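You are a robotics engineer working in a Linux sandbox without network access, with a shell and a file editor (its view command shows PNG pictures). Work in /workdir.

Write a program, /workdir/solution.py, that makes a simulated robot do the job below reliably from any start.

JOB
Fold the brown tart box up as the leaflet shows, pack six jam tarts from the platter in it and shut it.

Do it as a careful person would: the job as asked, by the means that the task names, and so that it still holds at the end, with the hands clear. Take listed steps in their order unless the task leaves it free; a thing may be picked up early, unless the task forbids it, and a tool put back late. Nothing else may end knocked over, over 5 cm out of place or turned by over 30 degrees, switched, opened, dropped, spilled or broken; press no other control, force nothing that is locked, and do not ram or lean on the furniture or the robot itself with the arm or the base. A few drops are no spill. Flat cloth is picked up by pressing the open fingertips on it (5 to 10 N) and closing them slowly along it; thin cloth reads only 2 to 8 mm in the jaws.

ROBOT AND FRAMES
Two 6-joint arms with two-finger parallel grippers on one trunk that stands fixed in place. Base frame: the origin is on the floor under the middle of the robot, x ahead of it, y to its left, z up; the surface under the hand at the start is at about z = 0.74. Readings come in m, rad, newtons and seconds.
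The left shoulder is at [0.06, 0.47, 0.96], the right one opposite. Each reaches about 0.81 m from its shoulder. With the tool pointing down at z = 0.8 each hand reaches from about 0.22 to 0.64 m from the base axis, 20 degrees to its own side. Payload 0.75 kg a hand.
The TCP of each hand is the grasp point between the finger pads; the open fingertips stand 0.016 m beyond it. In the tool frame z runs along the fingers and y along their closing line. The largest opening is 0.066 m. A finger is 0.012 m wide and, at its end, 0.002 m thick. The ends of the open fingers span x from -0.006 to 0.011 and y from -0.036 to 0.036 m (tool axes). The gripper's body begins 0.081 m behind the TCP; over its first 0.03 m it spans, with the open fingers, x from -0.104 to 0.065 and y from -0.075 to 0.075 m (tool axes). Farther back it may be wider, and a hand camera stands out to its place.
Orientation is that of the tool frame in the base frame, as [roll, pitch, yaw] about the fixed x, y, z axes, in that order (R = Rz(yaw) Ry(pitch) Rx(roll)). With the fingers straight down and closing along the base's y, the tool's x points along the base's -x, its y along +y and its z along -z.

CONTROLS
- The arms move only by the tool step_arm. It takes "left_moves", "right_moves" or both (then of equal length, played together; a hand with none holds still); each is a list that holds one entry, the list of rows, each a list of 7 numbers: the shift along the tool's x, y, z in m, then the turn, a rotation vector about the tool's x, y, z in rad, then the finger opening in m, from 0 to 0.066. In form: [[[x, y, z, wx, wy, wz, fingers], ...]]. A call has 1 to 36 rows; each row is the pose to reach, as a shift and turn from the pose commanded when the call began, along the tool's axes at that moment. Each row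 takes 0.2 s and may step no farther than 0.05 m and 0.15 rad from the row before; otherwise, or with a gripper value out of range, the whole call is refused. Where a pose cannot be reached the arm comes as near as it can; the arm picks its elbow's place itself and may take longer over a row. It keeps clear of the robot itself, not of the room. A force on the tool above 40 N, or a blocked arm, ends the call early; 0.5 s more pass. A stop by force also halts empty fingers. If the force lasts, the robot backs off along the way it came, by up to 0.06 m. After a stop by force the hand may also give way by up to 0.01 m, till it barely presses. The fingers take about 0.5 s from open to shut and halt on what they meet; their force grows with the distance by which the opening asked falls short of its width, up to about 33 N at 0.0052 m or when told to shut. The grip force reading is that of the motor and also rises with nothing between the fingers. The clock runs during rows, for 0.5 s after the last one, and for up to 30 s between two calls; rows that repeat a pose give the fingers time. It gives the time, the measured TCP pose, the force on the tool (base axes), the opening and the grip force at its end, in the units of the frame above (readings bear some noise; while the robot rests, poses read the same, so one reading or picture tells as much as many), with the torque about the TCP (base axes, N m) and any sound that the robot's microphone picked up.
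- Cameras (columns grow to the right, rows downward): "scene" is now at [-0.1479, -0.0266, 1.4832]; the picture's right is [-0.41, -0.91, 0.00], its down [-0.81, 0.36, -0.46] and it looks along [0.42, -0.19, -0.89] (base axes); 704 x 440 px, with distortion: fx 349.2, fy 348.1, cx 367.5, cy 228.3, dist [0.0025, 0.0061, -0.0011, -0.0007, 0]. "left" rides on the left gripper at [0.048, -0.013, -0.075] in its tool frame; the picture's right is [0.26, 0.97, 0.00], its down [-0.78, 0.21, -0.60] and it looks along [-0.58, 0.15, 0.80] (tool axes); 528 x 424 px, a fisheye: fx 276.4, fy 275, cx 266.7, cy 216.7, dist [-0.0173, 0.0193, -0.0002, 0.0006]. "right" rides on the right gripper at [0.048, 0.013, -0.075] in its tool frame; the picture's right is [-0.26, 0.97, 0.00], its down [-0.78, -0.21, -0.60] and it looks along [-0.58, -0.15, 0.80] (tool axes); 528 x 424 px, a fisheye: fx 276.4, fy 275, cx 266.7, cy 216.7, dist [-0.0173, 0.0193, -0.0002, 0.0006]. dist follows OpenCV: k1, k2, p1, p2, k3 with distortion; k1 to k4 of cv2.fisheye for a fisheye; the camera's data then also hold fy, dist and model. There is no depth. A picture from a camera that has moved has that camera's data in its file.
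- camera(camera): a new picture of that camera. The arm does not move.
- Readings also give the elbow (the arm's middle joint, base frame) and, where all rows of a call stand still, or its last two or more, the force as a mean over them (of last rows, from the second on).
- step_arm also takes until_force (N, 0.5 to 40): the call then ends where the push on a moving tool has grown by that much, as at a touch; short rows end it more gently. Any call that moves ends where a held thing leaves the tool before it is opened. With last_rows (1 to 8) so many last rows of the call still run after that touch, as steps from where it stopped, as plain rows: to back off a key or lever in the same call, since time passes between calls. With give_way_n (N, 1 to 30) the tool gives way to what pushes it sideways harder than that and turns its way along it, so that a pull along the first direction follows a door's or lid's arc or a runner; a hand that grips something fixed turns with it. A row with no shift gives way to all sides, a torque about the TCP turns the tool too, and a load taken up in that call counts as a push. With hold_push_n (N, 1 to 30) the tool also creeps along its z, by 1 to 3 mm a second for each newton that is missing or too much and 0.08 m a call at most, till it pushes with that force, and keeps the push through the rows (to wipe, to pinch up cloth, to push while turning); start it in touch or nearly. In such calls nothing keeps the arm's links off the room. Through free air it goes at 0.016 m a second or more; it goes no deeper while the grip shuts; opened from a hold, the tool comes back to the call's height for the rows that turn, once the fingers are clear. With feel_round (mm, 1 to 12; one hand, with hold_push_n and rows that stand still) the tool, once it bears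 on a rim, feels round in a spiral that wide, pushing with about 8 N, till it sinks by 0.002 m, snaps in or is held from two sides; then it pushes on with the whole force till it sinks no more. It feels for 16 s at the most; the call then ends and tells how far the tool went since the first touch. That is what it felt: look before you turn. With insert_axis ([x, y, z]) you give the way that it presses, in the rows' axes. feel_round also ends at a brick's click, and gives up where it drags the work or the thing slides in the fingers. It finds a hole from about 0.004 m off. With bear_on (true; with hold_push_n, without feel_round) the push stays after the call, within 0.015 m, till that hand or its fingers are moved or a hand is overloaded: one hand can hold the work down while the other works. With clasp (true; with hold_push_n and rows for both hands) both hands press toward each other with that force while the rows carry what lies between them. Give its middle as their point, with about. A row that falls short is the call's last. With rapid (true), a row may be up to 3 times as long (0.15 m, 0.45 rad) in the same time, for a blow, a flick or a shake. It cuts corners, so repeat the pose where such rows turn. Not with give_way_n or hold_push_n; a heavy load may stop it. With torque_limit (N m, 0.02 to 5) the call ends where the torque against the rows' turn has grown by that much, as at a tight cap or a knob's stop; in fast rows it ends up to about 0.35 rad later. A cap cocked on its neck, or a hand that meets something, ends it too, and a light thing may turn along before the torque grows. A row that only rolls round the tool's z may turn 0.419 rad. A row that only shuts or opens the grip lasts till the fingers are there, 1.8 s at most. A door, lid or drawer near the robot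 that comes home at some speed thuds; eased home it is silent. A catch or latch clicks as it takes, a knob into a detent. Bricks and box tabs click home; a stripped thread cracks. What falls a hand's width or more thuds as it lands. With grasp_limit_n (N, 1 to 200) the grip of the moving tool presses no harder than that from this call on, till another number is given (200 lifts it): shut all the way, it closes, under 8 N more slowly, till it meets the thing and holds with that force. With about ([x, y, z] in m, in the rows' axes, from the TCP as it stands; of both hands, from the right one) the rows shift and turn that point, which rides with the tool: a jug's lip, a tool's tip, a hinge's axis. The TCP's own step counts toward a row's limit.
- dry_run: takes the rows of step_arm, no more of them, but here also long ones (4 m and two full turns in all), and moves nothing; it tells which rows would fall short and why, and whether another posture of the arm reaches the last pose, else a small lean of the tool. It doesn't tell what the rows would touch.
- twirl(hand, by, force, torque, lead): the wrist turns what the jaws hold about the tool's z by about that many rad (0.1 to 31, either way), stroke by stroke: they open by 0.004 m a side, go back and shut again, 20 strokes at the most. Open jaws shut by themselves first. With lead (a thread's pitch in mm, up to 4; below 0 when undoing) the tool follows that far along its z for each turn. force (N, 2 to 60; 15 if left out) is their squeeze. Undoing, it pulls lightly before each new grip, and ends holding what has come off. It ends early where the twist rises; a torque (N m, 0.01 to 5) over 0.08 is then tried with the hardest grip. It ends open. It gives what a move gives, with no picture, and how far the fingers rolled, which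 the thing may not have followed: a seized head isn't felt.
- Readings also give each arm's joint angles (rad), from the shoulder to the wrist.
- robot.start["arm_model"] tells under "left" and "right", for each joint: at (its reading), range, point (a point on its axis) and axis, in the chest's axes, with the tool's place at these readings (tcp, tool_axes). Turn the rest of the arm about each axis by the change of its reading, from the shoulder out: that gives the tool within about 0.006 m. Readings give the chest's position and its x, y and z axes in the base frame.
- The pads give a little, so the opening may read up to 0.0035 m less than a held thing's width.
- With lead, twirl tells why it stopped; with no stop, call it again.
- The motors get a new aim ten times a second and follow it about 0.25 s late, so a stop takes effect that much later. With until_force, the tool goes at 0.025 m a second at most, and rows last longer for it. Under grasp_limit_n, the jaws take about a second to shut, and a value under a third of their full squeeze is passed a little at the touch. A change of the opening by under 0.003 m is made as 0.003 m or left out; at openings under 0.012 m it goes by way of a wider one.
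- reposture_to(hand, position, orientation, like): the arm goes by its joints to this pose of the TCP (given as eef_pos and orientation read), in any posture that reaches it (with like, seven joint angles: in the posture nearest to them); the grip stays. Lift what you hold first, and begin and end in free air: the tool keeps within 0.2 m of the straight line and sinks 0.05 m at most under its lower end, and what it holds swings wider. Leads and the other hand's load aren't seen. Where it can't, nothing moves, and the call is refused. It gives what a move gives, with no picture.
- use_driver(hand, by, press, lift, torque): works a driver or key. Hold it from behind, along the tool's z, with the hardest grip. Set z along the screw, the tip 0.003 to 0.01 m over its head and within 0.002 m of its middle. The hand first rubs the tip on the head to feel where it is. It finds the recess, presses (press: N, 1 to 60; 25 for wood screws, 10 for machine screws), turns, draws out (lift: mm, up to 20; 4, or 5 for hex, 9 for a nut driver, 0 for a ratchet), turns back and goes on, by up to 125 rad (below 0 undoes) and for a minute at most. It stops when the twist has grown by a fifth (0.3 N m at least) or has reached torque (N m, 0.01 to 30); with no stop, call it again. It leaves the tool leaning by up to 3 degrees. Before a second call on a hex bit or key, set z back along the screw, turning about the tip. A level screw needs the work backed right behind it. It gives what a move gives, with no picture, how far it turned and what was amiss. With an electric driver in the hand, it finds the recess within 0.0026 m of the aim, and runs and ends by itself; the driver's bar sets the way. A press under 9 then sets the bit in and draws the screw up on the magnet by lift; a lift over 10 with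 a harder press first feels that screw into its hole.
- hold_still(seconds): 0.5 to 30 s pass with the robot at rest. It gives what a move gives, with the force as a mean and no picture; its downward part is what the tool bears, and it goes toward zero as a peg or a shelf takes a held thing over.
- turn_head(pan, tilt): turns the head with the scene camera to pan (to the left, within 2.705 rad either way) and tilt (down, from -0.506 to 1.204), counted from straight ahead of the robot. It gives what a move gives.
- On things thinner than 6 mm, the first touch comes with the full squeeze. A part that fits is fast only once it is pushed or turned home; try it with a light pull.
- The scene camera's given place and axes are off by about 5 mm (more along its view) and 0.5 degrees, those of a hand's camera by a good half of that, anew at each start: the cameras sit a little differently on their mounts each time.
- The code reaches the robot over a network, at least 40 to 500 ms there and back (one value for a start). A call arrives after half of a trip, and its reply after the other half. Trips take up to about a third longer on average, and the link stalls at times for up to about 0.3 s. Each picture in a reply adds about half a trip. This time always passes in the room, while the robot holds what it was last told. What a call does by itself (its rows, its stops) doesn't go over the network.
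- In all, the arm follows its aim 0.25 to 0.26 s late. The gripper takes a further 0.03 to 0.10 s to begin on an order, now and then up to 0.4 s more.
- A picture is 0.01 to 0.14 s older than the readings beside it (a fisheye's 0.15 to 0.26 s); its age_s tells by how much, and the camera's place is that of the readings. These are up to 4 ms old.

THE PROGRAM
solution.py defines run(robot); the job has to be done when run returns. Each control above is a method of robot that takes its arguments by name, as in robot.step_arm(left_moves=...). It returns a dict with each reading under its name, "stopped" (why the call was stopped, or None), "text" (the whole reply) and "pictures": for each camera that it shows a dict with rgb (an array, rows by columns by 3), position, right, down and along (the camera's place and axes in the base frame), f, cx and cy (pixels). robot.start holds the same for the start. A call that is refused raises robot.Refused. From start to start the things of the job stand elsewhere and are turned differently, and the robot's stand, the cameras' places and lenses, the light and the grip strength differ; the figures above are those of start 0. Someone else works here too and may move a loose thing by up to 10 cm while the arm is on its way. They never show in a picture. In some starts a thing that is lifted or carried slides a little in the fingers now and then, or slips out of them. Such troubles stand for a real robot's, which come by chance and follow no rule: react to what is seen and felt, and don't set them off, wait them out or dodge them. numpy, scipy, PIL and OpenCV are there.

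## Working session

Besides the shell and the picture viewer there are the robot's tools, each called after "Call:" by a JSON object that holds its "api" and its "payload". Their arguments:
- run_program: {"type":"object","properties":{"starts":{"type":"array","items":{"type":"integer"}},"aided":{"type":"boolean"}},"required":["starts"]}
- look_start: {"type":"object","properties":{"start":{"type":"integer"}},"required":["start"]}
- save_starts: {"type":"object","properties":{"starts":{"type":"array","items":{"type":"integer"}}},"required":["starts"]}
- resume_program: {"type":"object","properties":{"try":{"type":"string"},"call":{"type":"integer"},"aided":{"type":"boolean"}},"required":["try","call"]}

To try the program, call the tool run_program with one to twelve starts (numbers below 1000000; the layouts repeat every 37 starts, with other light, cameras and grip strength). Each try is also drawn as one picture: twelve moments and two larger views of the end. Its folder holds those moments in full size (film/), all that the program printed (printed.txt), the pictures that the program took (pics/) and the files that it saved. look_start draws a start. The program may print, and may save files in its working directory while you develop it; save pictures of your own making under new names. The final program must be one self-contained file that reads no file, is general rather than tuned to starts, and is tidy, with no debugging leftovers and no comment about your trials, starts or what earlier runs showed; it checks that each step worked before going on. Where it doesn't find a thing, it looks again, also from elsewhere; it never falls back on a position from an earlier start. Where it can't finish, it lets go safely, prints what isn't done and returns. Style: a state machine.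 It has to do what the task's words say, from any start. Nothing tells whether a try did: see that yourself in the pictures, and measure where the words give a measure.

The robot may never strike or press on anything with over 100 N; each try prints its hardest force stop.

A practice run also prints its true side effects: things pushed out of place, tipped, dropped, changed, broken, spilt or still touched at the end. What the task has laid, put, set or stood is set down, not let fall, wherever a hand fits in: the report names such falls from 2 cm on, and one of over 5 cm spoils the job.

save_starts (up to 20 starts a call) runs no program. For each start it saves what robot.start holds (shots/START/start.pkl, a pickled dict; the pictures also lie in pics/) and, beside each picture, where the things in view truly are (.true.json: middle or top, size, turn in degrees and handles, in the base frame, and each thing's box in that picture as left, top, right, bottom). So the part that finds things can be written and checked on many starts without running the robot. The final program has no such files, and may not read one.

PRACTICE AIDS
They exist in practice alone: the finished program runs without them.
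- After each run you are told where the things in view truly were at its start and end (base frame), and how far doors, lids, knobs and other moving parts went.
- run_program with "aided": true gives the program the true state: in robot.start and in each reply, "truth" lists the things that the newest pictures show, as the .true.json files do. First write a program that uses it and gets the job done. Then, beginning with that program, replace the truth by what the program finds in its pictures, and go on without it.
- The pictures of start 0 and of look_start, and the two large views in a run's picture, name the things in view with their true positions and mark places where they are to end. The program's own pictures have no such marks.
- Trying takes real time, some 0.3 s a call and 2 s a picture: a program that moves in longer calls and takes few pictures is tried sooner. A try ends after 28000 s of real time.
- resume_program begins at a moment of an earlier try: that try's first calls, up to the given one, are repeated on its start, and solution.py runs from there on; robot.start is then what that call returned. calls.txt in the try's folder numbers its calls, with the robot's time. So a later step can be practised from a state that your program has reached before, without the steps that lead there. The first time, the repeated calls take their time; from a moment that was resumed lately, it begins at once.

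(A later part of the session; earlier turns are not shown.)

```bash
cd /workdir; ls; ls dev; wc -l dev/*.py; cat solution.py
```

```text
dev
pics
runs
shots
solution.py
start0
__pycache__
ba.py
ba2.py
base.py
cam.py
dbg.py
ex.py
fit0.py
kin.py
lib.py
mont.py
ops.py
p1_geometry.py
p2_box.py
p3_vision.py
p4_motion.py
p5_room.py
p6_work.py
p7_scene.py
   32 dev/ba.py
   83 dev/ba2.py
   29 dev/base.py
   25 dev/cam.py
   40 dev/dbg.py
   31 dev/ex.py
   55 dev/fit0.py
   26 dev/kin.py
   13 dev/lib.py
   12 dev/mont.py
  294 dev/ops.py
  125 dev/p1_geometry.py
  115 dev/p2_box.py
  317 dev/p3_vision.py
  206 dev/p4_motion.py
   97 dev/p5_room.py
  146 dev/p6_work.py
   34 dev/p7_scene.py
 1680 total
import sys;sys.path.insert(0,'/workdir/dev')
from ops import *
def run(robot):
    sc=restore(robot,'064_start3',228)
    sc.estimate.put_box((.403,-.192),-4*DEG,.005,.02)
    for k,v in (('front',46),('top',1),('inner',69),('near front ear',70),('far front ear',72)): guess(sc,k,v,2)
    sc.rig.reposture('right',sc.rig.arms['right'].aimed_joints)
    guess(sc,"near side",72,2);roll6(sc)
```

```bash
cd /workdir/dev; cat p1_geometry.py p2_box.py
```

```text
import copy
import itertools

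import cv2
import numpy as np
from scipy.ndimage import map_coordinates
from scipy.spatial import cKDTree
from scipy.spatial.transform import Rotation

# ---------------------------------------------------------------- geometry

MM = 0.001
DEG = np.pi / 180
EX, EY, EZ = np.eye(3)
TABLE_Z = 0.74


def unit(v):
    v = np.asarray(v, float)
    return v / (np.linalg.norm(v, axis=-1, keepdims=True) + 1e-12)


def cross(a, b):
    a, b = np.asarray(a), np.asarray(b)
    return a[..., [1, 2, 0]] * b[..., [2, 0, 1]] - a[..., [2, 0, 1]] * b[..., [1, 2, 0]]


def rot(vector):
    return cv2.Rodrigues(np.asarray(vector, float))[0]


def rotvec(matrix):
    return Rotation.from_matrix(matrix).as_rotvec()


def rot_y(a):
    c, s = np.cos(a), np.sin(a)
    return np.array([[c, 0, s], [0, 1.0, 0], [-s, 0, c]])


def rot_z(a):
    c, s = np.cos(a), np.sin(a)
    return np.array([[c, -s, 0], [s, c, 0], [0, 0, 1.0]])


def wrap(angle, period=2 * np.pi):
    return (angle + period / 2) % period - period / 2


def tool_axes(along, closing):
    """Tool orientation with the fingers along one vector, closing along another."""
    z = unit(along)
    y = unit(closing - z * (z @ closing))
    return np.column_stack([cross(y, z), y, z])


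DOWN = tool_axes(-EZ, EY)

# ---------------------------------------------------------------- arm kinematics

HANDS = ("left", "right")
SIDE = {"left": 1.0, "right": -1.0}
OTHER = {"left": "right", "right": "left"}
JOINT_MIN = np.array([-3.05, -1.81, 0.30, -3.05, -1.83, -3.05])
JOINT_MAX = np.array([3.05, 1.22, 3.10, 3.05, 2.19, 3.05])
UPPER_ARM = np.array([0.0595, 0.0, 0.3])
FOREARM = 0.3
WRIST_TO_TCP = 0.1998


def shoulder(hand):
    return np.array([0.06, 0.47 * SIDE[hand], 0.96])


def chain(hand, q):
    """TCP position and axes, then a point on each joint's axis and that axis."""
    k, top = -SIDE[hand], shoulder(hand)
    r0 = rot_z(k * q[0])
    r2 = r0 @ rot_y(q[1] + q[2])
    elbow = top + r0 @ rot_y(q[1]) @ UPPER_ARM
    wrist = elbow + r2[:, 2] * FOREARM
    r3 = r2 @ rot_z(k * q[3])
    r5 = r3 @ rot_y(q[4]) @ rot_z(k * q[5])
    points = np.array([top, top, elbow, wrist, wrist, wrist])
    axes = np.array([k * EZ, r0[:, 1], r0[:, 1], k * r2[:, 2], r3[:, 1], k * r5[:, 2]])
    return wrist + r5[:, 2] * WRIST_TO_TCP, r5, points, axes


def forward(hand, q):
    return chain(hand, q)[:2]


def inverse(hand, position, axes, like=None):
    """Joint angles for a pose, with the wrist posture nearest to `like`."""
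    k = -SIDE[hand]
    w = position - axes[:, 2] * WRIST_TO_TCP - shoulder(hand)
    a, crank = np.linalg.norm(UPPER_ARM), np.arctan2(UPPER_ARM[0], UPPER_ARM[2])
    bend = np.arccos(np.clip((w @ w - a * a - FOREARM ** 2) / (2 * a * FOREARM), -1, 1))
    yaw = np.arctan2(w[1], w[0])
    q1 = (np.arctan2(np.hypot(w[0], w[1]), w[2]) - crank
          - np.arctan2(FOREARM * np.sin(bend), a + FOREARM * np.cos(bend)))
    q2 = bend + crank
    m = (rot_z(yaw) @ rot_y(q1 + q2)).T @ axes
    options = [np.array([k * yaw, q1, q2, k * np.arctan2(s * m[1, 2], s * m[0, 2]),
                         s * np.arccos(np.clip(m[2, 2], -1, 1)),
                         k * np.arctan2(s * m[2, 1], -s * m[2, 0])]) for s in (1, -1)]
    if like is None:
        return min(options, key=lambda q: abs(q[3]))
    return min((like + wrap(q - like) for q in options), key=lambda q: abs(q - like).sum())


def joint_margin(q):
    return min((q - JOINT_MIN).min(), (JOINT_MAX - q).min())


def gravity_torque(hand, q):
    """Rough torque of the links' weight about each joint."""
    _, axes, points, joint_axes = chain(hand, q)
    masses = ((0.8, (points[1] + points[2]) / 2, 2), (0.9, 0.4 * points[2] + 0.6 * points[3], 3),
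              (0.9, points[3] + 0.09 * axes[:, 2], 6))
    torque = np.zeros(6)
    for mass, centre, joints in masses:
        torque[:joints] += (cross(centre - points, -9.8 * mass * EZ) * joint_axes).sum(1)[:joints]
    return torque

# ---------------------------------------------------------------- the box
# Box frame: origin in the middle of the floor panel, halfway through the card;
# y points to the front wall, z up.  "Far" is the +x side, "near" the -x side.

HALF_CARD = 1.5 * MM
SIDE_X, EAR_Y, FRONT_Y, TOP_Y, INNER_Y = 96.5, 98.2, 101.7, 144.7, 151.5
BACK_Y, LID_Y, FLAP_Y, WING_X = -101.6, -145.0, -338.5, 91.8


class Panel:
    """A stiff piece of the blank.  The outline is in mm, as it lies flat."""

    def __init__(self, parent, pivot, axis, outline, creases):
        self.parent = parent
        self.pivot = np.array([*pivot, 0.0]) * MM
        self.axis = np.array([*axis, 0.0])
        self.outline = np.array(outline, float) * MM
        self.creases = creases          # sides of the outline that are not cut edges


def make_panels():
    def both(half):
        return half + [(-x, y) for x, y in reversed(half)]

    panels = {
        "floor": Panel(None, (0, 0), (1, 0), both([(SIDE_X, FRONT_Y), (SIDE_X, BACK_Y)]), (0, 1, 2, 3)),
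        "front": Panel("floor", (0, FRONT_Y), (1, 0), both([(98.5, TOP_Y), (98.5, FRONT_Y)]), (1, 3)),
        "top": Panel("front", (0, TOP_Y), (1, 0), both([(94, INNER_Y), (94, TOP_Y)]), (1, 3)),
        "inner": Panel("top", (0, INNER_Y), (1, 0), both(
            [(37, 192.8), (39, 195.8), (67, 195.8), (69, 192.8), (91.3, 192.8), (94, INNER_Y)]), (5,)),
        "back": Panel("floor", (0, BACK_Y), (-1, 0), both([(SIDE_X, BACK_Y), (SIDE_X, LID_Y)]), (1, 3)),
        "lid": Panel("back", (0, LID_Y), (-1, 0), both([(WING_X, LID_Y), (WING_X, FLAP_Y)]), (0, 1, 2, 3)),
        "flap": Panel("lid", (0, FLAP_Y), (-1, 0), both([(87.6, FLAP_Y), (75.6, -373.8)]), (3,)),
    }
    for name, s in (("far", 1), ("near", -1)):
        def half(parent, pivot, axis, outline, creases):
            return Panel(parent, (s * pivot[0], pivot[1]), axis, [(s * x, y) for x, y in outline], creases)

        side = name + " side"
        panels[side] = half("floor", (SIDE_X, 0), (0, -s), [
            (SIDE_X, EAR_Y), (140, EAR_Y), (140, -EAR_Y), (SIDE_X, -EAR_Y)], (0, 2, 3))
        panels[name + " front ear"] = half(side, (119, EAR_Y), (1, 0), [
            (100, EAR_Y), (100, 154.3), (128, 154.3), (138.1, 134.3), (138.1, EAR_Y)], (4,))
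        panels[name + " back ear"] = half(side, (119, -EAR_Y), (-1, 0), [
            (100, -EAR_Y), (100, -149.6), (128, -149.6), (138.1, -129.4), (138.1, -EAR_Y)], (4,))
        panels[name + " wing"] = half("lid", (WING_X, -240), (0, -s), [
            (WING_X, -151), (102.4, -154.5), (111.9, -162.9), (127.3, -189), (127.3, -318.7),
            (WING_X, -333)], (5,))
    return panels


PANELS = make_panels()
NAMES = list(PANELS)
FOLDS = NAMES[1:]
SLOTS = [np.array([(s * 35, 92.8), (s * 71.5, 92.8), (s * 71.5, 97.2), (s * 35, 97.2)]) * MM for s in (1, -1)]


def panel_poses(origin, axes, angles):
    """For each panel the (R, t) that takes its flat coordinates to the base frame."""
    poses = {"floor": (axes, origin)}
    for name in FOLDS:
        panel = PANELS[name]
        r, t = poses[panel.parent]
        turn = rot(panel.axis * angles.get(name, 0.0))
        poses[name] = (r @ turn, t + r @ (panel.pivot - turn @ panel.pivot))
    return poses


def inside(outline, points, margin=0.0):
    """Which 2-D points lie within the convex hull of an outline, by at least a margin."""
    hull = cv2.convexHull(outline.astype(np.float32))[:, 0].astype(float)
    along = unit(np.roll(hull, -1, 0) - hull)
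    inward = along[:, ::-1] * [-1, 1]
    return (points @ inward.T - (hull * inward).sum(1) > margin).all(1)


def sample_cut_edges():
    """Points along all cut edges: panel, edge number, flat position and outward normal."""
    rings = [(name, p.outline, p.creases, 1) for name, p in PANELS.items()]
    rings += [("floor", slot, (), -1) for slot in SLOTS]
    rows, edge = [], 0
    for name, outline, creases, sense in rings:
        following = np.roll(outline, -1, 0)
        sense *= np.sign((outline[:, 0] * following[:, 1] - outline[:, 1] * following[:, 0]).sum())
        for i, (a, b) in enumerate(zip(outline, following)):
            length = np.linalg.norm(b - a)
            if i in creases or length < 4.2 * MM:
                continue
            normal = sense * unit(b - a)[::-1] * [1, -1]
            count = max(1, int(length / (4 * MM)))
            rows += [(NAMES.index(name), edge, *(a + (b - a) * (k + 0.5) / count), 0, *normal, 0)
                     for k in range(count)]
            edge += 1
    rows = np.array(rows)
    return rows[:, 0].astype(int), rows[:, 1].astype(int), rows[:, 2:5], rows[:, 5:8]


EDGE_PANEL, EDGE_NUMBER, EDGE_POINT, EDGE_NORMAL = sample_cut_edges()


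def first_hit(poses, eye, directions):
    """For rays from the eye: the distance to the nearest panel's face, and that panel."""
    best, which = np.full(len(directions), np.inf), np.full(len(directions), -1)
    for i, name in enumerate(NAMES):
        r, t = poses[name]
        start, d = (eye - t) @ r, directions @ r
        with np.errstate(divide="ignore", invalid="ignore"):
            reach = (np.sign(start[2]) * HALF_CARD - start[2]) / d[:, 2]
            spot = start[:2] + d[:, :2] * reach[:, None]
            hit = (reach > 0) & (reach < best) & inside(PANELS[name].outline, spot)
            if name == "floor":
                hit &= ~inside(SLOTS[0], spot) & ~inside(SLOTS[1], spot)
        best[hit], which[hit] = reach[hit], i
    return best, which
```

```bash
cd /workdir/dev; cat p4_motion.py p5_room.py
```

```text
# ---------------------------------------------------------------- moving the arms

OPEN = 0.066
TIP = 0.016                                 # the fingertips beyond the TCP
SAG = np.array([0, 0.145, 0.13, 0.65, 0.5, 0]) * DEG            # per N m of weight
GIVE = np.array([0.6, 0.145, 0.13, 0.65, 0.5, 2.5]) * DEG       # per N m of load
PLAY = np.array([0.3, 0.22, 0.28, 0.13, 0.12, 0.28]) * DEG      # half the dead band of friction
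PLAY_BY_LOAD = np.array([0, 0.065, 0.05, 0, 0, 0]) * DEG
MOST_ROWS = 36


class Trouble(Exception):
    """A step didn't work."""


def follow(hand, q, poses):
    """The joints for poses in a row, from a posture on; None where one is out of reach."""
    result = []
    for position, axes in poses:
        q = inverse(hand, position, axes, q)
        if joint_margin(q) < 0:
            return None
        result.append(q)
    return result


def line(start, end, step=0.03, turn=0.1):
    """Poses along a straight line between two poses, without the first."""
    (p0, r0), (p1, r1) = start, end
    spin = rotvec(r0.T @ r1)
    count = max(1, int(np.ceil(max(np.linalg.norm(p1 - p0) / step, np.linalg.norm(spin) / turn) - 1e-6)))
    return [(p0 + (p1 - p0) * k / count, r0 @ rot(spin * k / count)) for k in range(1, count + 1)]


def swing(hand, start, end):
    """Joints along a straight line between two postures, without the first."""
    poses = [forward(hand, start + (end - start) * t) for t in np.linspace(0, 1, 13)]
    pace = max(max(np.linalg.norm(b[0] - a[0]) / 0.042, np.linalg.norm(rotvec(a[1].T @ b[1])) / 0.13)
               for a, b in zip(poses, poses[1:]))
    count = max(1, int(np.ceil(max(12 * pace, abs(end - start).max() / 0.2))))
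    return [start + (end - start) * k / count for k in range(1, count + 1)]


class Arm:
    """What is known of one arm: readings, the pose it aims at, and the command that gets it there."""

    def __init__(self, hand, estimate, reply):
        self.hand, self.estimate = hand, estimate
        self.read(reply)
        self.grip = OPEN
        self.slack = np.zeros(6)        # where the joints stand in their dead bands
        self.bias = np.zeros(6)         # what the model of sag and friction misses here
        self.aim = self.joints.copy()
        self.command = self.joints - SAG * gravity_torque(hand, self.joints)

    def read(self, reply):
        hand = self.hand
        self.tool_reading = (np.array(reply[hand + "_eef_pos"]),
                             Rotation.from_euler("xyz", reply[hand + "_orientation"]).as_matrix())
        rough = np.delete(reply[hand + "_joint angles"], 2)
        fine = inverse(hand, *self.tool_reading, rough)
        self.joints = fine if abs(fine - rough).max() < 0.005 else rough
        self.force = np.array(reply.get(hand + "_mean force", reply[hand + "_ft_force"]))
        self.torque = np.array(reply[hand + "_torque"])
        self.width = reply[hand + "_grip_width"]
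        self.squeeze = reply[hand + "_gripper_force"]

    @property
    def true_joints(self):
        return self.estimate.true_joints(self.hand, self.joints)

    @property
    def pose(self):
        """Where the TCP truly is."""
        return forward(self.hand, self.true_joints)

    @property
    def aimed_joints(self):
        return self.estimate.true_joints(self.hand, self.aim)

    @property
    def aimed_pose(self):
        return forward(self.hand, self.aimed_joints)

    def restart(self):
        """After a stop the robot takes the place it has got to as its command."""
        self.aim, self.slack = self.joints.copy(), np.zeros(6)
        self.command = self.joints - SAG * gravity_torque(self.hand, self.joints) + self.bias

    def commands(self, path):
        """Commands, with sag and friction made up for, for a list of (true joints, opening, push)."""
        result, last = [], self.command
        for q, grip, push in path:
            aim = self.estimate.reading_for(self.hand, q)
            load = gravity_torque(self.hand, aim)
            band = PLAY + PLAY_BY_LOAD * abs(load)
            if np.isscalar(push) and push:
                self.slack *= 0.7
            else:
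                self.slack = np.clip(self.slack + 8 * (aim - self.aim), -band, band)
            self.bias *= np.exp(-abs(aim - self.aim).max() / 0.8)
            self.aim, self.grip = aim, self.grip if grip is None else float(np.clip(grip, 0, OPEN))
            tcp, tool, points, joint_axes = chain(self.hand, q)
            effort = cross(joint_axes, tcp + TIP * tool[:, 2] - points) @ (-push * EZ if np.isscalar(push) else push)
            command = aim - SAG * load + GIVE * effort + self.slack + self.bias
            (p0, r0), (p1, r1) = forward(self.hand, last), forward(self.hand, command)
            count = int(max(np.linalg.norm(p1 - p0) / 0.046, np.linalg.norm(rotvec(r0.T @ r1)) / 0.14)) + 1
            result += [(last + (command - last) * k / count, self.grip) for k in range(1, count + 1)]
            last = command
        return result

    def correct(self):
        """Learns from how far the joints are off their aims; only for an arm that touches nothing."""
        error = self.aim - self.joints
        band = PLAY + PLAY_BY_LOAD * abs(gravity_torque(self.hand, self.aim))
        off = abs(error) > np.array([0.05, 0.05, 0.07, 0.15, 0.12, 0.25]) * DEG
        onward = self.slack * np.sign(error) > 0.8 * band
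        self.bias = np.clip(self.bias + off * error * np.where(onward, 1.0, 0.5), -1.5 * DEG, 1.5 * DEG)
        self.slack = np.where(off, np.sign(error) * band, self.slack)

    def rows(self, commands):
        position, axes = forward(self.hand, self.command)
        result = []
        for q, grip in commands:
            p, r = forward(self.hand, q)
            result.append([*map(float, axes.T @ (p - position)), *map(float, rotvec(axes.T @ r)), grip])
        self.command = commands[-1][0]
        return [result]


class Rig:
    """The robot: both arms, the cameras and the estimate that they feed."""

    def __init__(self, robot):
        self.robot = robot
        self.estimate = Estimate()
        self.arms = {hand: Arm(hand, self.estimate, robot.start) for hand in HANDS}
        self.heard = ""

    def take(self, reply):
        for arm in self.arms.values():
            arm.read(reply)
        self.reply = reply
        self.heard += reply["text"]
        return reply

    def play(self, paths, rest=0, **options):
        """Plays paths of one or both hands together.  Returns why the robot stopped, if it did."""
        paths = {hand: self.arms[hand].commands(path + path[-1:] * rest) for hand, path in paths.items()}
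        length = max(len(path) for path in paths.values())
        paths = {hand: path + path[-1:] * (length - len(path)) for hand, path in paths.items()}
        first = 0
        while first < length:
            count = self.rows_that_fit(paths, first, length)
            moves = {hand + "_moves": self.arms[hand].rows(path[first:first + count])
                     for hand, path in paths.items()}
            reply = self.take(self.robot.step_arm(**moves, **options))
            if reply["stopped"] or "out of reach" in reply["text"]:
                for hand in HANDS if reply["stopped"] else paths:
                    self.arms[hand].restart()
                return reply["stopped"] or "out of reach"
            first += count
        return None

    @staticmethod
    def rows_that_fit(paths, first, length):
        count = min(MOST_ROWS, length - first)
        for hand, path in paths.items():
            start = forward(hand, path[first][0])[1]
            for k in range(count):
                if np.linalg.norm(rotvec(start.T @ forward(hand, path[first + k][0])[1])) > 2.5:
                    count = k
                    break
        return count

    def settle(self, hand, within=0.8 * MM, tries=4):
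        """Brings a free hand to its aim."""
        arm = self.arms[hand]
        for _ in range(tries):
            if np.linalg.norm(arm.pose[0] - arm.aimed_pose[0]) < within:
                return
            arm.correct()
            if self.play({hand: [(arm.aimed_joints, None, 0)]}, rest=1):
                return

    def reposture(self, hand, q):
        """Goes to a posture by the joints, which also makes the command known exactly."""
        arm = self.arms[hand]
        arm.bias[:] = 0
        command = arm.commands([(q, None, 0)])[-1][0]
        position, axes = forward(hand, command)
        self.take(self.robot.reposture_to(
            hand=hand, position=position.tolist(), like=np.insert(command, 2, 0).tolist(),
            orientation=Rotation.from_matrix(axes).as_euler("xyz").tolist()))
        arm.command = command

    def picture(self, camera):
        data = self.robot.camera(camera=camera)["pictures"][camera]
        if camera == "scene":
            picture = Picture(camera, data)
        else:
            arm = self.arms[camera]
            picture = Picture(camera, data, arm.joints, arm.tool_reading)
        self.estimate.place_camera(picture)
        return picture

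# ---------------------------------------------------------------- keeping clear

def lattice(low, high, spacing=25):
    """Points (m) over the faces of a block that is given in mm."""
    ticks = [np.linspace(a, b, int(abs(b - a) / spacing) + 2) for a, b in zip(low, high)]
    points = np.array(list(itertools.product(*ticks)))
    return points[((points == low) | (points == high)).any(1)] * MM


HAND_BODY = np.vstack([lattice((-21, -76, -99), (28, 76, -76)), lattice((-40, -28, -135), (10, 28, -99), 40),
                       lattice((-115, -22, -135), (-62, 22, -95)), lattice((42, -23, -92), (63, 23, -71), 50),
                       lattice((-25, -30, -215), (25, 30, -160), 60)])
FINGER = np.array([(x0 + (x1 - x0) * t, y0 + (y1 - y0) * t, 16.2 - 68.2 * t) for t in np.linspace(0, 1, 5)
                   for x0, x1 in ((-1, -29), (9.3, 26)) for y0, y1 in ((0, 4), (3, 26))]) * MM
TIP_CENTRE = np.array([4.15, 0, 16.2]) * MM
LINK_RADIUS = 0.035


def hand_points(position, axes, width):
    finger = FINGER + [0, width / 2, 0]
    return position + np.vstack([finger, finger * [1, -1, 1], HAND_BODY]) @ axes.T


def arm_points(hand, q, width):
    """Points over the hand and along the links, and how thick the arm is at each."""
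    position, axes, joints, _ = chain(hand, q)
    links = np.vstack([np.linspace(joints[1], joints[2], 5)[2:], np.linspace(joints[2], joints[3], 8)])
    points = np.vstack([hand_points(position, axes, width), links])
    return points, LINK_RADIUS * (np.arange(len(points)) >= len(points) - len(links))


class Block:
    """An obstacle."""

    def __init__(self, centre, axes, half):
        self.centre, self.axes, self.half = np.asarray(centre, float), axes, np.asarray(half, float)

    def distance(self, points):
        beyond = abs((points - self.centre) @ self.axes) - self.half
        return np.linalg.norm(np.maximum(beyond, 0), axis=-1) + np.minimum(beyond.max(-1), 0)


TABLE = Block((0, 0, TABLE_Z - 0.5), np.eye(3), (2, 2, 0.5))
SHOULDER_PLATE = Block((-0.115, 0, 0.832), np.eye(3), (0.3, 0.65, 0.013))


def box_blocks(poses):
    blocks = []
    for name, (r, t) in poses.items():
        low, high = PANELS[name].outline.min(0), PANELS[name].outline.max(0)
        blocks.append(Block(t + r @ [*(low + high) / 2, 0], r, [*(high - low) / 2, HALF_CARD]))
    return blocks


def clearance(hand, postures, width, blocks, other=None):
    """For each posture, how near the arm comes to the blocks and to the points of the other arm."""
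    arms = [arm_points(hand, q, width) for q in postures]
    points, thick = np.array([a[0] for a in arms]), arms[0][1]
    gaps = np.min([block.distance(points) for block in blocks], axis=0)
    if other is not None:
        apart, nearest = cKDTree(other[0]).query(points)
        gaps = np.minimum(gaps, apart - other[1][nearest] - 0.012)
    return (gaps - thick).min(1)


def wrist_postures(q):
    """A posture and the one with the wrist flipped that has the same pose."""
    return [q, np.r_[q[:3], wrap(q[3] + np.pi), -q[4], wrap(q[5] + np.pi)]]


def find_route(hand, start, goal, width, blocks, other):
    """A free way between two postures: direct, or drawn back or raised at the ends, or by way of a rest pose."""
    def lead_outs(q):
        position, axes = forward(hand, q)
        ways = [[]]
        for shift in (-0.05 * axes[:, 2], 0.07 * EZ, 0.07 * EZ - 0.05 * axes[:, 2], 0.16 * EZ,
                      0.14 * EZ - 0.08 * unit((position - shoulder(hand)) * [1, 1, 0])):
            way = follow(hand, q, line((position, axes), (position + shift, axes), 0.04))
            if way is not None and abs(np.diff([q] + way, axis=0)).max() < 0.5:
                ways.append(way)
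        return ways

    ends = clearance(hand, [start, goal], width, blocks, other)
    high = [inverse(hand, np.array([x, SIDE[hand] * y, 1.06]), DOWN) for x, y in ((0.33, 0.4), (0.3, 0.2))]
    routes = []
    for out, back, via in itertools.product(lead_outs(start), lead_outs(goal), [None] + high):
        a, b = ([start] + out)[-1], ([goal] + back)[-1]
        stops = [a, b] if via is None else [a, np.r_[via[:3], (a[3] + b[3]) / 2, via[4], (a[5] + b[5]) / 2], b]
        length = len(out) + len(back) + 9 * abs(np.diff(stops, axis=0)).max(1).sum()
        routes.append((length, out, stops, ([goal] + back)[-2::-1] if back else []))
    for _, out, stops, back in sorted(routes, key=lambda route: route[0]):
        route = out + [q for a, b in zip(stops, stops[1:]) for q in swing(hand, a, b)] + back
        steps = np.arange(len(route))
        needed = np.minimum(0.03, np.minimum(ends[0] + 0.004 * steps, ends[1] + 0.004 * steps[::-1]) - 0.002)
        if (clearance(hand, route, width, blocks, other) > needed).all():
            return route
    raise Trouble(f"the {hand} hand finds no free way")
```

```bash
cd /workdir/dev; cat p6_work.py p7_scene.py lib.py dbg.py ex.py
```

```text
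# ---------------------------------------------------------------- working on the box
# A hold is a place of the hand in the box's frame: in mm, with z counted from the table.

PIN = 32            # the push that pins the card to the table; friction in the joints takes about 12 N of it
FIRM = 200          # the hardest grip


class Hold:
    def __init__(self, point, along, closing, width, finger=0, grip=None, push=0):
        """`point` is the end of the pad ahead (1) or behind (-1) along `closing`, or the middle (0)."""
        self.axes = tool_axes(along, closing)
        self.middle = (np.asarray(point, float) - finger * width / 2 * self.axes[:, 1]) * MM
        self.width = width * MM
        self.grip = self.width if grip is None else grip * MM
        self.push = push

    def pose(self, frame, turned):
        axes = frame[1] @ self.axes * [turned, turned, 1]
        return frame[0] + frame[1] @ self.middle - axes @ TIP_CENTRE, axes

    def moved(self, shift):
        hold = copy.copy(self)
        hold.middle = self.middle + np.asarray(shift) * MM
        return hold

    def swung(self, pivot, turn):
        """The hold turned by a rotation vector about a point."""
        hold, pivot = copy.copy(self), np.asarray(pivot) * MM
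        hold.axes, hold.middle = rot(turn) @ self.axes, pivot + rot(turn) @ (self.middle - pivot)
        return hold

    def pushing(self, push):
        hold = copy.copy(self)
        hold.push = push
        return hold

    def drawn_back(self, distance):
        return self.moved(-distance * self.axes[:, 2])


class Seam:
    """The upright plane across a crease that lies on the table: u runs outward from the crease."""

    def __init__(self, x, y, out):
        self.origin, self.out = np.array([x, y, 0.0]), np.asarray(out, float)

    def point(self, u, z):
        return self.origin + u * self.out + z * EZ

    def toward(self, angle):
        return np.cos(angle * DEG) * self.out + np.sin(angle * DEG) * EZ

    def hold(self, u, z, lean, width, finger=-1, **options):
        """The inner fingertip at (u, z), with the hand leaning inward."""
        return Hold(self.point(u, z), self.toward(lean - 90), self.toward(lean), width, finger, **options)

    def on_flap(self, angle, radius, width, **options):
        """The fingers along the faces of the flap, with their ends at a radius from the crease."""
        return Hold(self.point(0, 1.5) + radius * self.toward(angle), -self.toward(angle),
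                    self.toward(angle - 90), width, **options)


def steps(start, end, size):
    """Even steps from one value to another, without the first."""
    return np.linspace(start, end, int(np.ceil(abs(end - start) / size - 1e-9)) + 1)[1:] if end != start else [end]


def table_frame(xy, yaw):
    return np.array([*xy[:2], TABLE_Z]), rot_z(yaw)


def best_posture(hand, holds, frame, blocks, other=None, near=None):
    """The way round and posture in which a hand gets through the holds best: (score, turned, joints)."""
    best = None
    for turned in (1, -1):
        poses = [hold.pose(frame, turned) for hold in holds]
        if max(np.linalg.norm(p - WRIST_TO_TCP * r[:, 2] - shoulder(hand)) for p, r in poses) > 0.59:
            continue
        poses = poses[:1] + [pose for a, b in zip(poses, poses[1:]) for pose in line(a, b, 0.06, 0.18)]
        for q in wrist_postures(inverse(hand, *poses[0])):
            path = follow(hand, q, poses)
            if path is None or (np.array(path)[:, 4] * np.sign(q[4])).min() < 0.22:
                continue
            slack = min(map(joint_margin, path))
            gap = clearance(hand, path, max(hold.width for hold in holds), blocks, other).min()
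            if slack > 0.09 and gap > 0.012:
                score = min(slack, 0.3) + 10 * min(gap, 0.035) - 0.1 * abs(np.array(path)[:, 3]).max()
                score -= 0 if near is None else 0.04 * abs(q - near).max()
                if best is None or score > best[0]:
                    best = (score, turned, q)
    return best


class Work:
    """One hand at one job on the box."""

    def __init__(self, scene, hand, holds):
        self.scene, self.rig, self.hand = scene, scene.rig, hand
        self.arm = self.rig.arms[hand]
        self.frame = scene.frame
        best = best_posture(hand, holds, self.frame, scene.obstacles, scene.other_arm(hand), self.arm.aimed_joints)
        if best is None:
            raise Trouble(f"the {hand} hand can't work where the box stands")
        _, self.turned, self.posture = best

    @property
    def width(self):
        return self.arm.width / MM

    def fingertip(self, finger=0):
        """Where the end of a pad truly is, in the box's frame."""
        position, axes = self.arm.pose
        tip = position + axes @ (TIP_CENTRE + finger * self.turned * self.arm.width / 2 * EY)
        return (tip - self.frame[0]) @ self.frame[1] / MM

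    def approach(self, hold, look=True):
        """Travels to a hold in free air, and looks at the box from there."""
        goal = inverse(self.hand, *hold.pose(self.frame, self.turned), self.posture)
        self.scene.travel(self.hand, goal, hold.grip)
        if look:
            self.scene.check_box(self.hand)
            self.frame = self.scene.frame

    def path(self, holds, step=0.025):
        poses, extras, last = [], [], self.arm.aimed_pose
        for hold in holds:
            poses += line(last, hold.pose(self.frame, self.turned), step, 0.12)
            push = hold.push if np.isscalar(hold.push) else self.frame[1] @ hold.push
            extras += [(hold.grip, push)] * (len(poses) - len(extras))
            last = poses[-1]
        joints = follow(self.hand, self.arm.aimed_joints, poses)
        if joints is None:
            raise Trouble(f"the {self.hand} hand can't reach its work")
        return [(q, *extra) for q, extra in zip(joints, extras)]

    def do(self, holds, squeeze=FIRM, rest=0, step=0.025):
        """Goes through the holds.  Returns False if it stopped because a held thing left the fingers."""
        stopped = self.rig.play({self.hand: self.path(holds, step)}, rest, grasp_limit_n=squeeze)
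        if stopped and "left the tool" not in stopped:
            raise Trouble(f"the {self.hand} hand was stopped ({stopped})")
        return not stopped

    def arrive(self, hold):
        """Goes to a hold that touches nothing, exactly."""
        self.do([hold], rest=1)
        self.rig.settle(self.hand)
# ---------------------------------------------------------------- what stands on the table

class Scene:
    """The box, the things around it, and the ways between them."""

    def __init__(self, rig):
        self.rig, self.estimate = rig, rig.estimate
        self.things = {}

    @property
    def frame(self):
        return table_frame(self.estimate.origin, self.estimate.yaw)

    @property
    def obstacles(self):
        return [SHOULDER_PLATE, *self.things.values()]

    def other_arm(self, hand):
        arm = self.rig.arms[OTHER[hand]]
        return arm_points(arm.hand, arm.true_joints, arm.width)

    def travel(self, hand, goal, grip=None):
        arm = self.rig.arms[hand]
        blocks = self.obstacles + [TABLE] + box_blocks(self.estimate.poses())
        route = find_route(hand, arm.aimed_joints, goal, max(arm.width, grip or 0), blocks, self.other_arm(hand))
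        stopped = self.rig.play({hand: [(q, grip, 0) for q in route]}, rest=2, grasp_limit_n=FIRM)
        if stopped:
            raise Trouble(f"the {hand} hand was stopped on its way ({stopped})")

    def check_box(self, hand):
        self.estimate.loosen_box(0.004, 0.012)
        picture = self.rig.picture(hand)
        self.estimate.fit(picture)
        return picture
import glob,pickle,json,sys,os
for _f in sorted(glob.glob('/workdir/dev/p[0-9]*_*.py')): exec(compile(open(_f).read(),_f,'exec'))
np.set_printoptions(precision=2,suppress=True,linewidth=200)
def rpy(o): return Rotation.from_euler('xyz',o).as_matrix()
def overlay(pic,s=2):
    im=cv2.resize(pic.rgb,None,fx=s,fy=s,interpolation=cv2.INTER_CUBIC)
    if hasattr(pic,'edges'):
        for u,m in zip(pic.edges['pixels'],pic.matched): cv2.circle(im,tuple(int(round(a)) for a in (u+.5)*s-.5),1,(0,0,255) if m else (255,0,0),-1)
    return im
def grid(ims,cols,out='/tmp/m.png'):
    h=max(i.shape[0] for i in ims);w=max(i.shape[1] for i in ims);W=np.zeros((h*((len(ims)+cols-1)//cols),w*cols,3),np.uint8)
    for k,i in enumerate(ims): W[h*(k//cols):h*(k//cols)+i.shape[0],w*(k%cols):w*(k%cols)+i.shape[1]]=i
    cv2.imwrite(out,W[...,::-1])
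from lib import *
import time
class Spy:
    """Wraps the robot: counts calls, keeps truth."""
    def __init__(s,robot,n=0): s._r=robot;s.n=n;s.start=robot.start;s.Refused=robot.Refused;s.truth={};s.note(robot.start)
    def note(s,r):
        for t in r.get('truth') or []: s.truth[t['name'].replace('brown tart box ','')]=t
        s.fresh=[t['name'].replace('brown tart box ','') for t in r.get('truth') or []]
    def __getattr__(s,k):
        f=getattr(s._r,k)
        def g(**a):
            r=f(**a);s.n+=1;s.note(r)
            ex=[l for l in r['text'].split('\n') if any(w in l for w in('sound','click','thud','stopped','reach','heard'))]
            if ex: print('   !',s.n,k,ex)
            return r
        return g
TN={'left side':'far side','right side':'near side','left front ear':'far front ear','right front ear':'near front ear','left back ear':'far back ear','right back ear':'near back ear','front wall':'front','wall top':'top','inner wall':'inner','back wall':'back','lid':'lid','lid flap':'flap','left lid wing':'far wing','right lid wing':'near wing'}
def truth(spy):
    s=' '.join(f"{TN[k]}={spy.truth[k]['now']:.1f}" for k in spy.fresh if k in TN and abs(spy.truth[k]['now'])>.25)
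    if 'brown tart box' in spy.fresh: b=spy.truth['brown tart box'];s+=f" box={b['centre'][:2]} {wrap(b['yaw']-180,360)} tilt {b['tilt']}"
    return s
def save(sc,tag=''):
    rig=sc.rig;spy=rig.robot;rig.robot=None
    pickle.dump(sc,open(f'state_{spy.n}.pkl','wb'));rig.robot=spy
    print(f'== saved {tag} at call {spy.n}')
def restore(robot,run,n):
    sc=pickle.load(open(f'/workdir/runs/{run}/state_{n}.pkl','rb'));sc.rig.robot=Spy(robot,n);return sc
def keep(rig,pic,tag):
    cv2.imwrite(f'o{rig.robot.n:03d}_{tag}.png',overlay(pic)[...,::-1])
def why(hand,holds,frame,blocks,other=None):
    for turned in (1,-1):
        poses=[h.pose(frame,turned) for h in holds]
        reach=max(np.linalg.norm(p-WRIST_TO_TCP*r[:,2]-shoulder(hand)) for p,r in poses)
        poses=poses[:1]+[pose for a,b in zip(poses,poses[1:]) for pose in line(a,b,.06,.18)]
        for q in wrist_postures(inverse(hand,*poses[0])):
            P=[];qq=q
            for p in poses: qq=inverse(hand,*p,qq);P.append(qq)
            P=np.array(P);m=np.minimum(P-JOINT_MIN,JOINT_MAX-P).min(0)
            print(hand,turned,'reach %.3f'%reach,'q4 %.2f..%.2f'%(P[:,4].min(),P[:,4].max()),'margin',m,'gaps',np.array([clearance(hand,P,max(h.width for h in holds),[b]).min() for b in blocks])/MM,'' if other is None else 'other %.0f'%(clearance(hand,P,.06,[Block((0,0,-9),np.eye(3),(1,1,1))],other).min()/MM))
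def load(run,n): return pickle.load(open(f'/workdir/runs/{run}/state_{n}.pkl','rb'))
from dbg import *
def cam_pose(hand,eye,target,up):
    s=-SIDE[hand];v=unit([-0.2,-0.15*s,0.9]);d=unit(target-eye)
    A=tool_axes(v,EY);B=tool_axes(d,up);R=B@A.T
    return eye-R@np.array([.048,.013*s,-.075]),R
HOME={h:inverse(h,np.array([.33,.45*SIDE[h],1.05]),DOWN) for h in HANDS}
def calibrate(sc,h,views):
    rig=sc.rig;e=rig.estimate;a=rig.arms[h]
    for eye,tg,tw in views:
        P,R=cam_pose(h,e.origin+e.axes@eye,e.origin+e.axes@tg,rot_z(tw)@EY)
        sc.travel(h,inverse(h,P,R));p=rig.picture(h);nf=e.fit_fingers(p,a.width);sh=e.fit(p)
        print(nf,round(sh,2),len(p.matched),e.x[OFFSETS[h]]/DEG,e.x[MOUNT[h]][:3]/MM,e.origin/MM,round(e.yaw/DEG,2))
RV=(((0,-.1,.3),(0,-.08,0),0),((-.1,.08,.2),(0,.06,0),.6),((.08,-.0,.17),(0,.04,0),-.6),((-.05,-.25,.2),(0,-.2,0),1.3))
LV=(((0,.28,.24),(0,.08,0),0),((-.06,.22,.2),(0,.1,0),.7),((-.07,.27,.17),(0,.1,0),-.5))
def begin(robot):
    rig=Rig(Spy(robot));sc=Scene(rig);e=rig.estimate
    for h in HANDS: rig.reposture(h,HOME[h])
    p=rig.picture('scene');s,xy,yaw=find_flat_blank(p);e.put_box(xy,yaw,.012,.04);print(s,e.fit(p))
    t=rig.robot.truth['platter'];sc.things['platter']=Block([*t['centre'][:2],.755],rot_z(t['yaw']*DEG),(.085,.135,.02))
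    return sc
def guess(sc,fold,deg,sp=10): sc.estimate.forget(ANGLE[fold],deg*DEG,sp*DEG)
def angles(sc): return {k:round(float(sc.estimate.angle(k)/DEG),1) for k in FOLDS if abs(sc.estimate.angle(k))>.005}
def note(w,tag,pic=False):
    a=w.arm;r=w.rig.robot
    if pic: r.camera(camera=w.hand if pic is True else pic)
    print(r.n,'%.0fs'%w.rig.reply['clock'],tag,'in',w.fingertip(-1).round(1),'w %.1f'%w.width,'sq',a.squeeze,'F',(w.frame[1].T@a.force).round(0),truth(r) if pic else '')
_cb=Scene.check_box
def _check(self,hand):
    p=_cb(self,hand);keep(self.rig,p,'loc');self.last=None
    print('   look',self.rig.robot.n,'%.2f'%(p.matched.mean() if hasattr(p,'matched') else -1),self.estimate.origin[:2]/MM,round(self.estimate.yaw/DEG,1),angles(self),'|',truth(self.rig.robot));return p
Scene.check_box=_check
```

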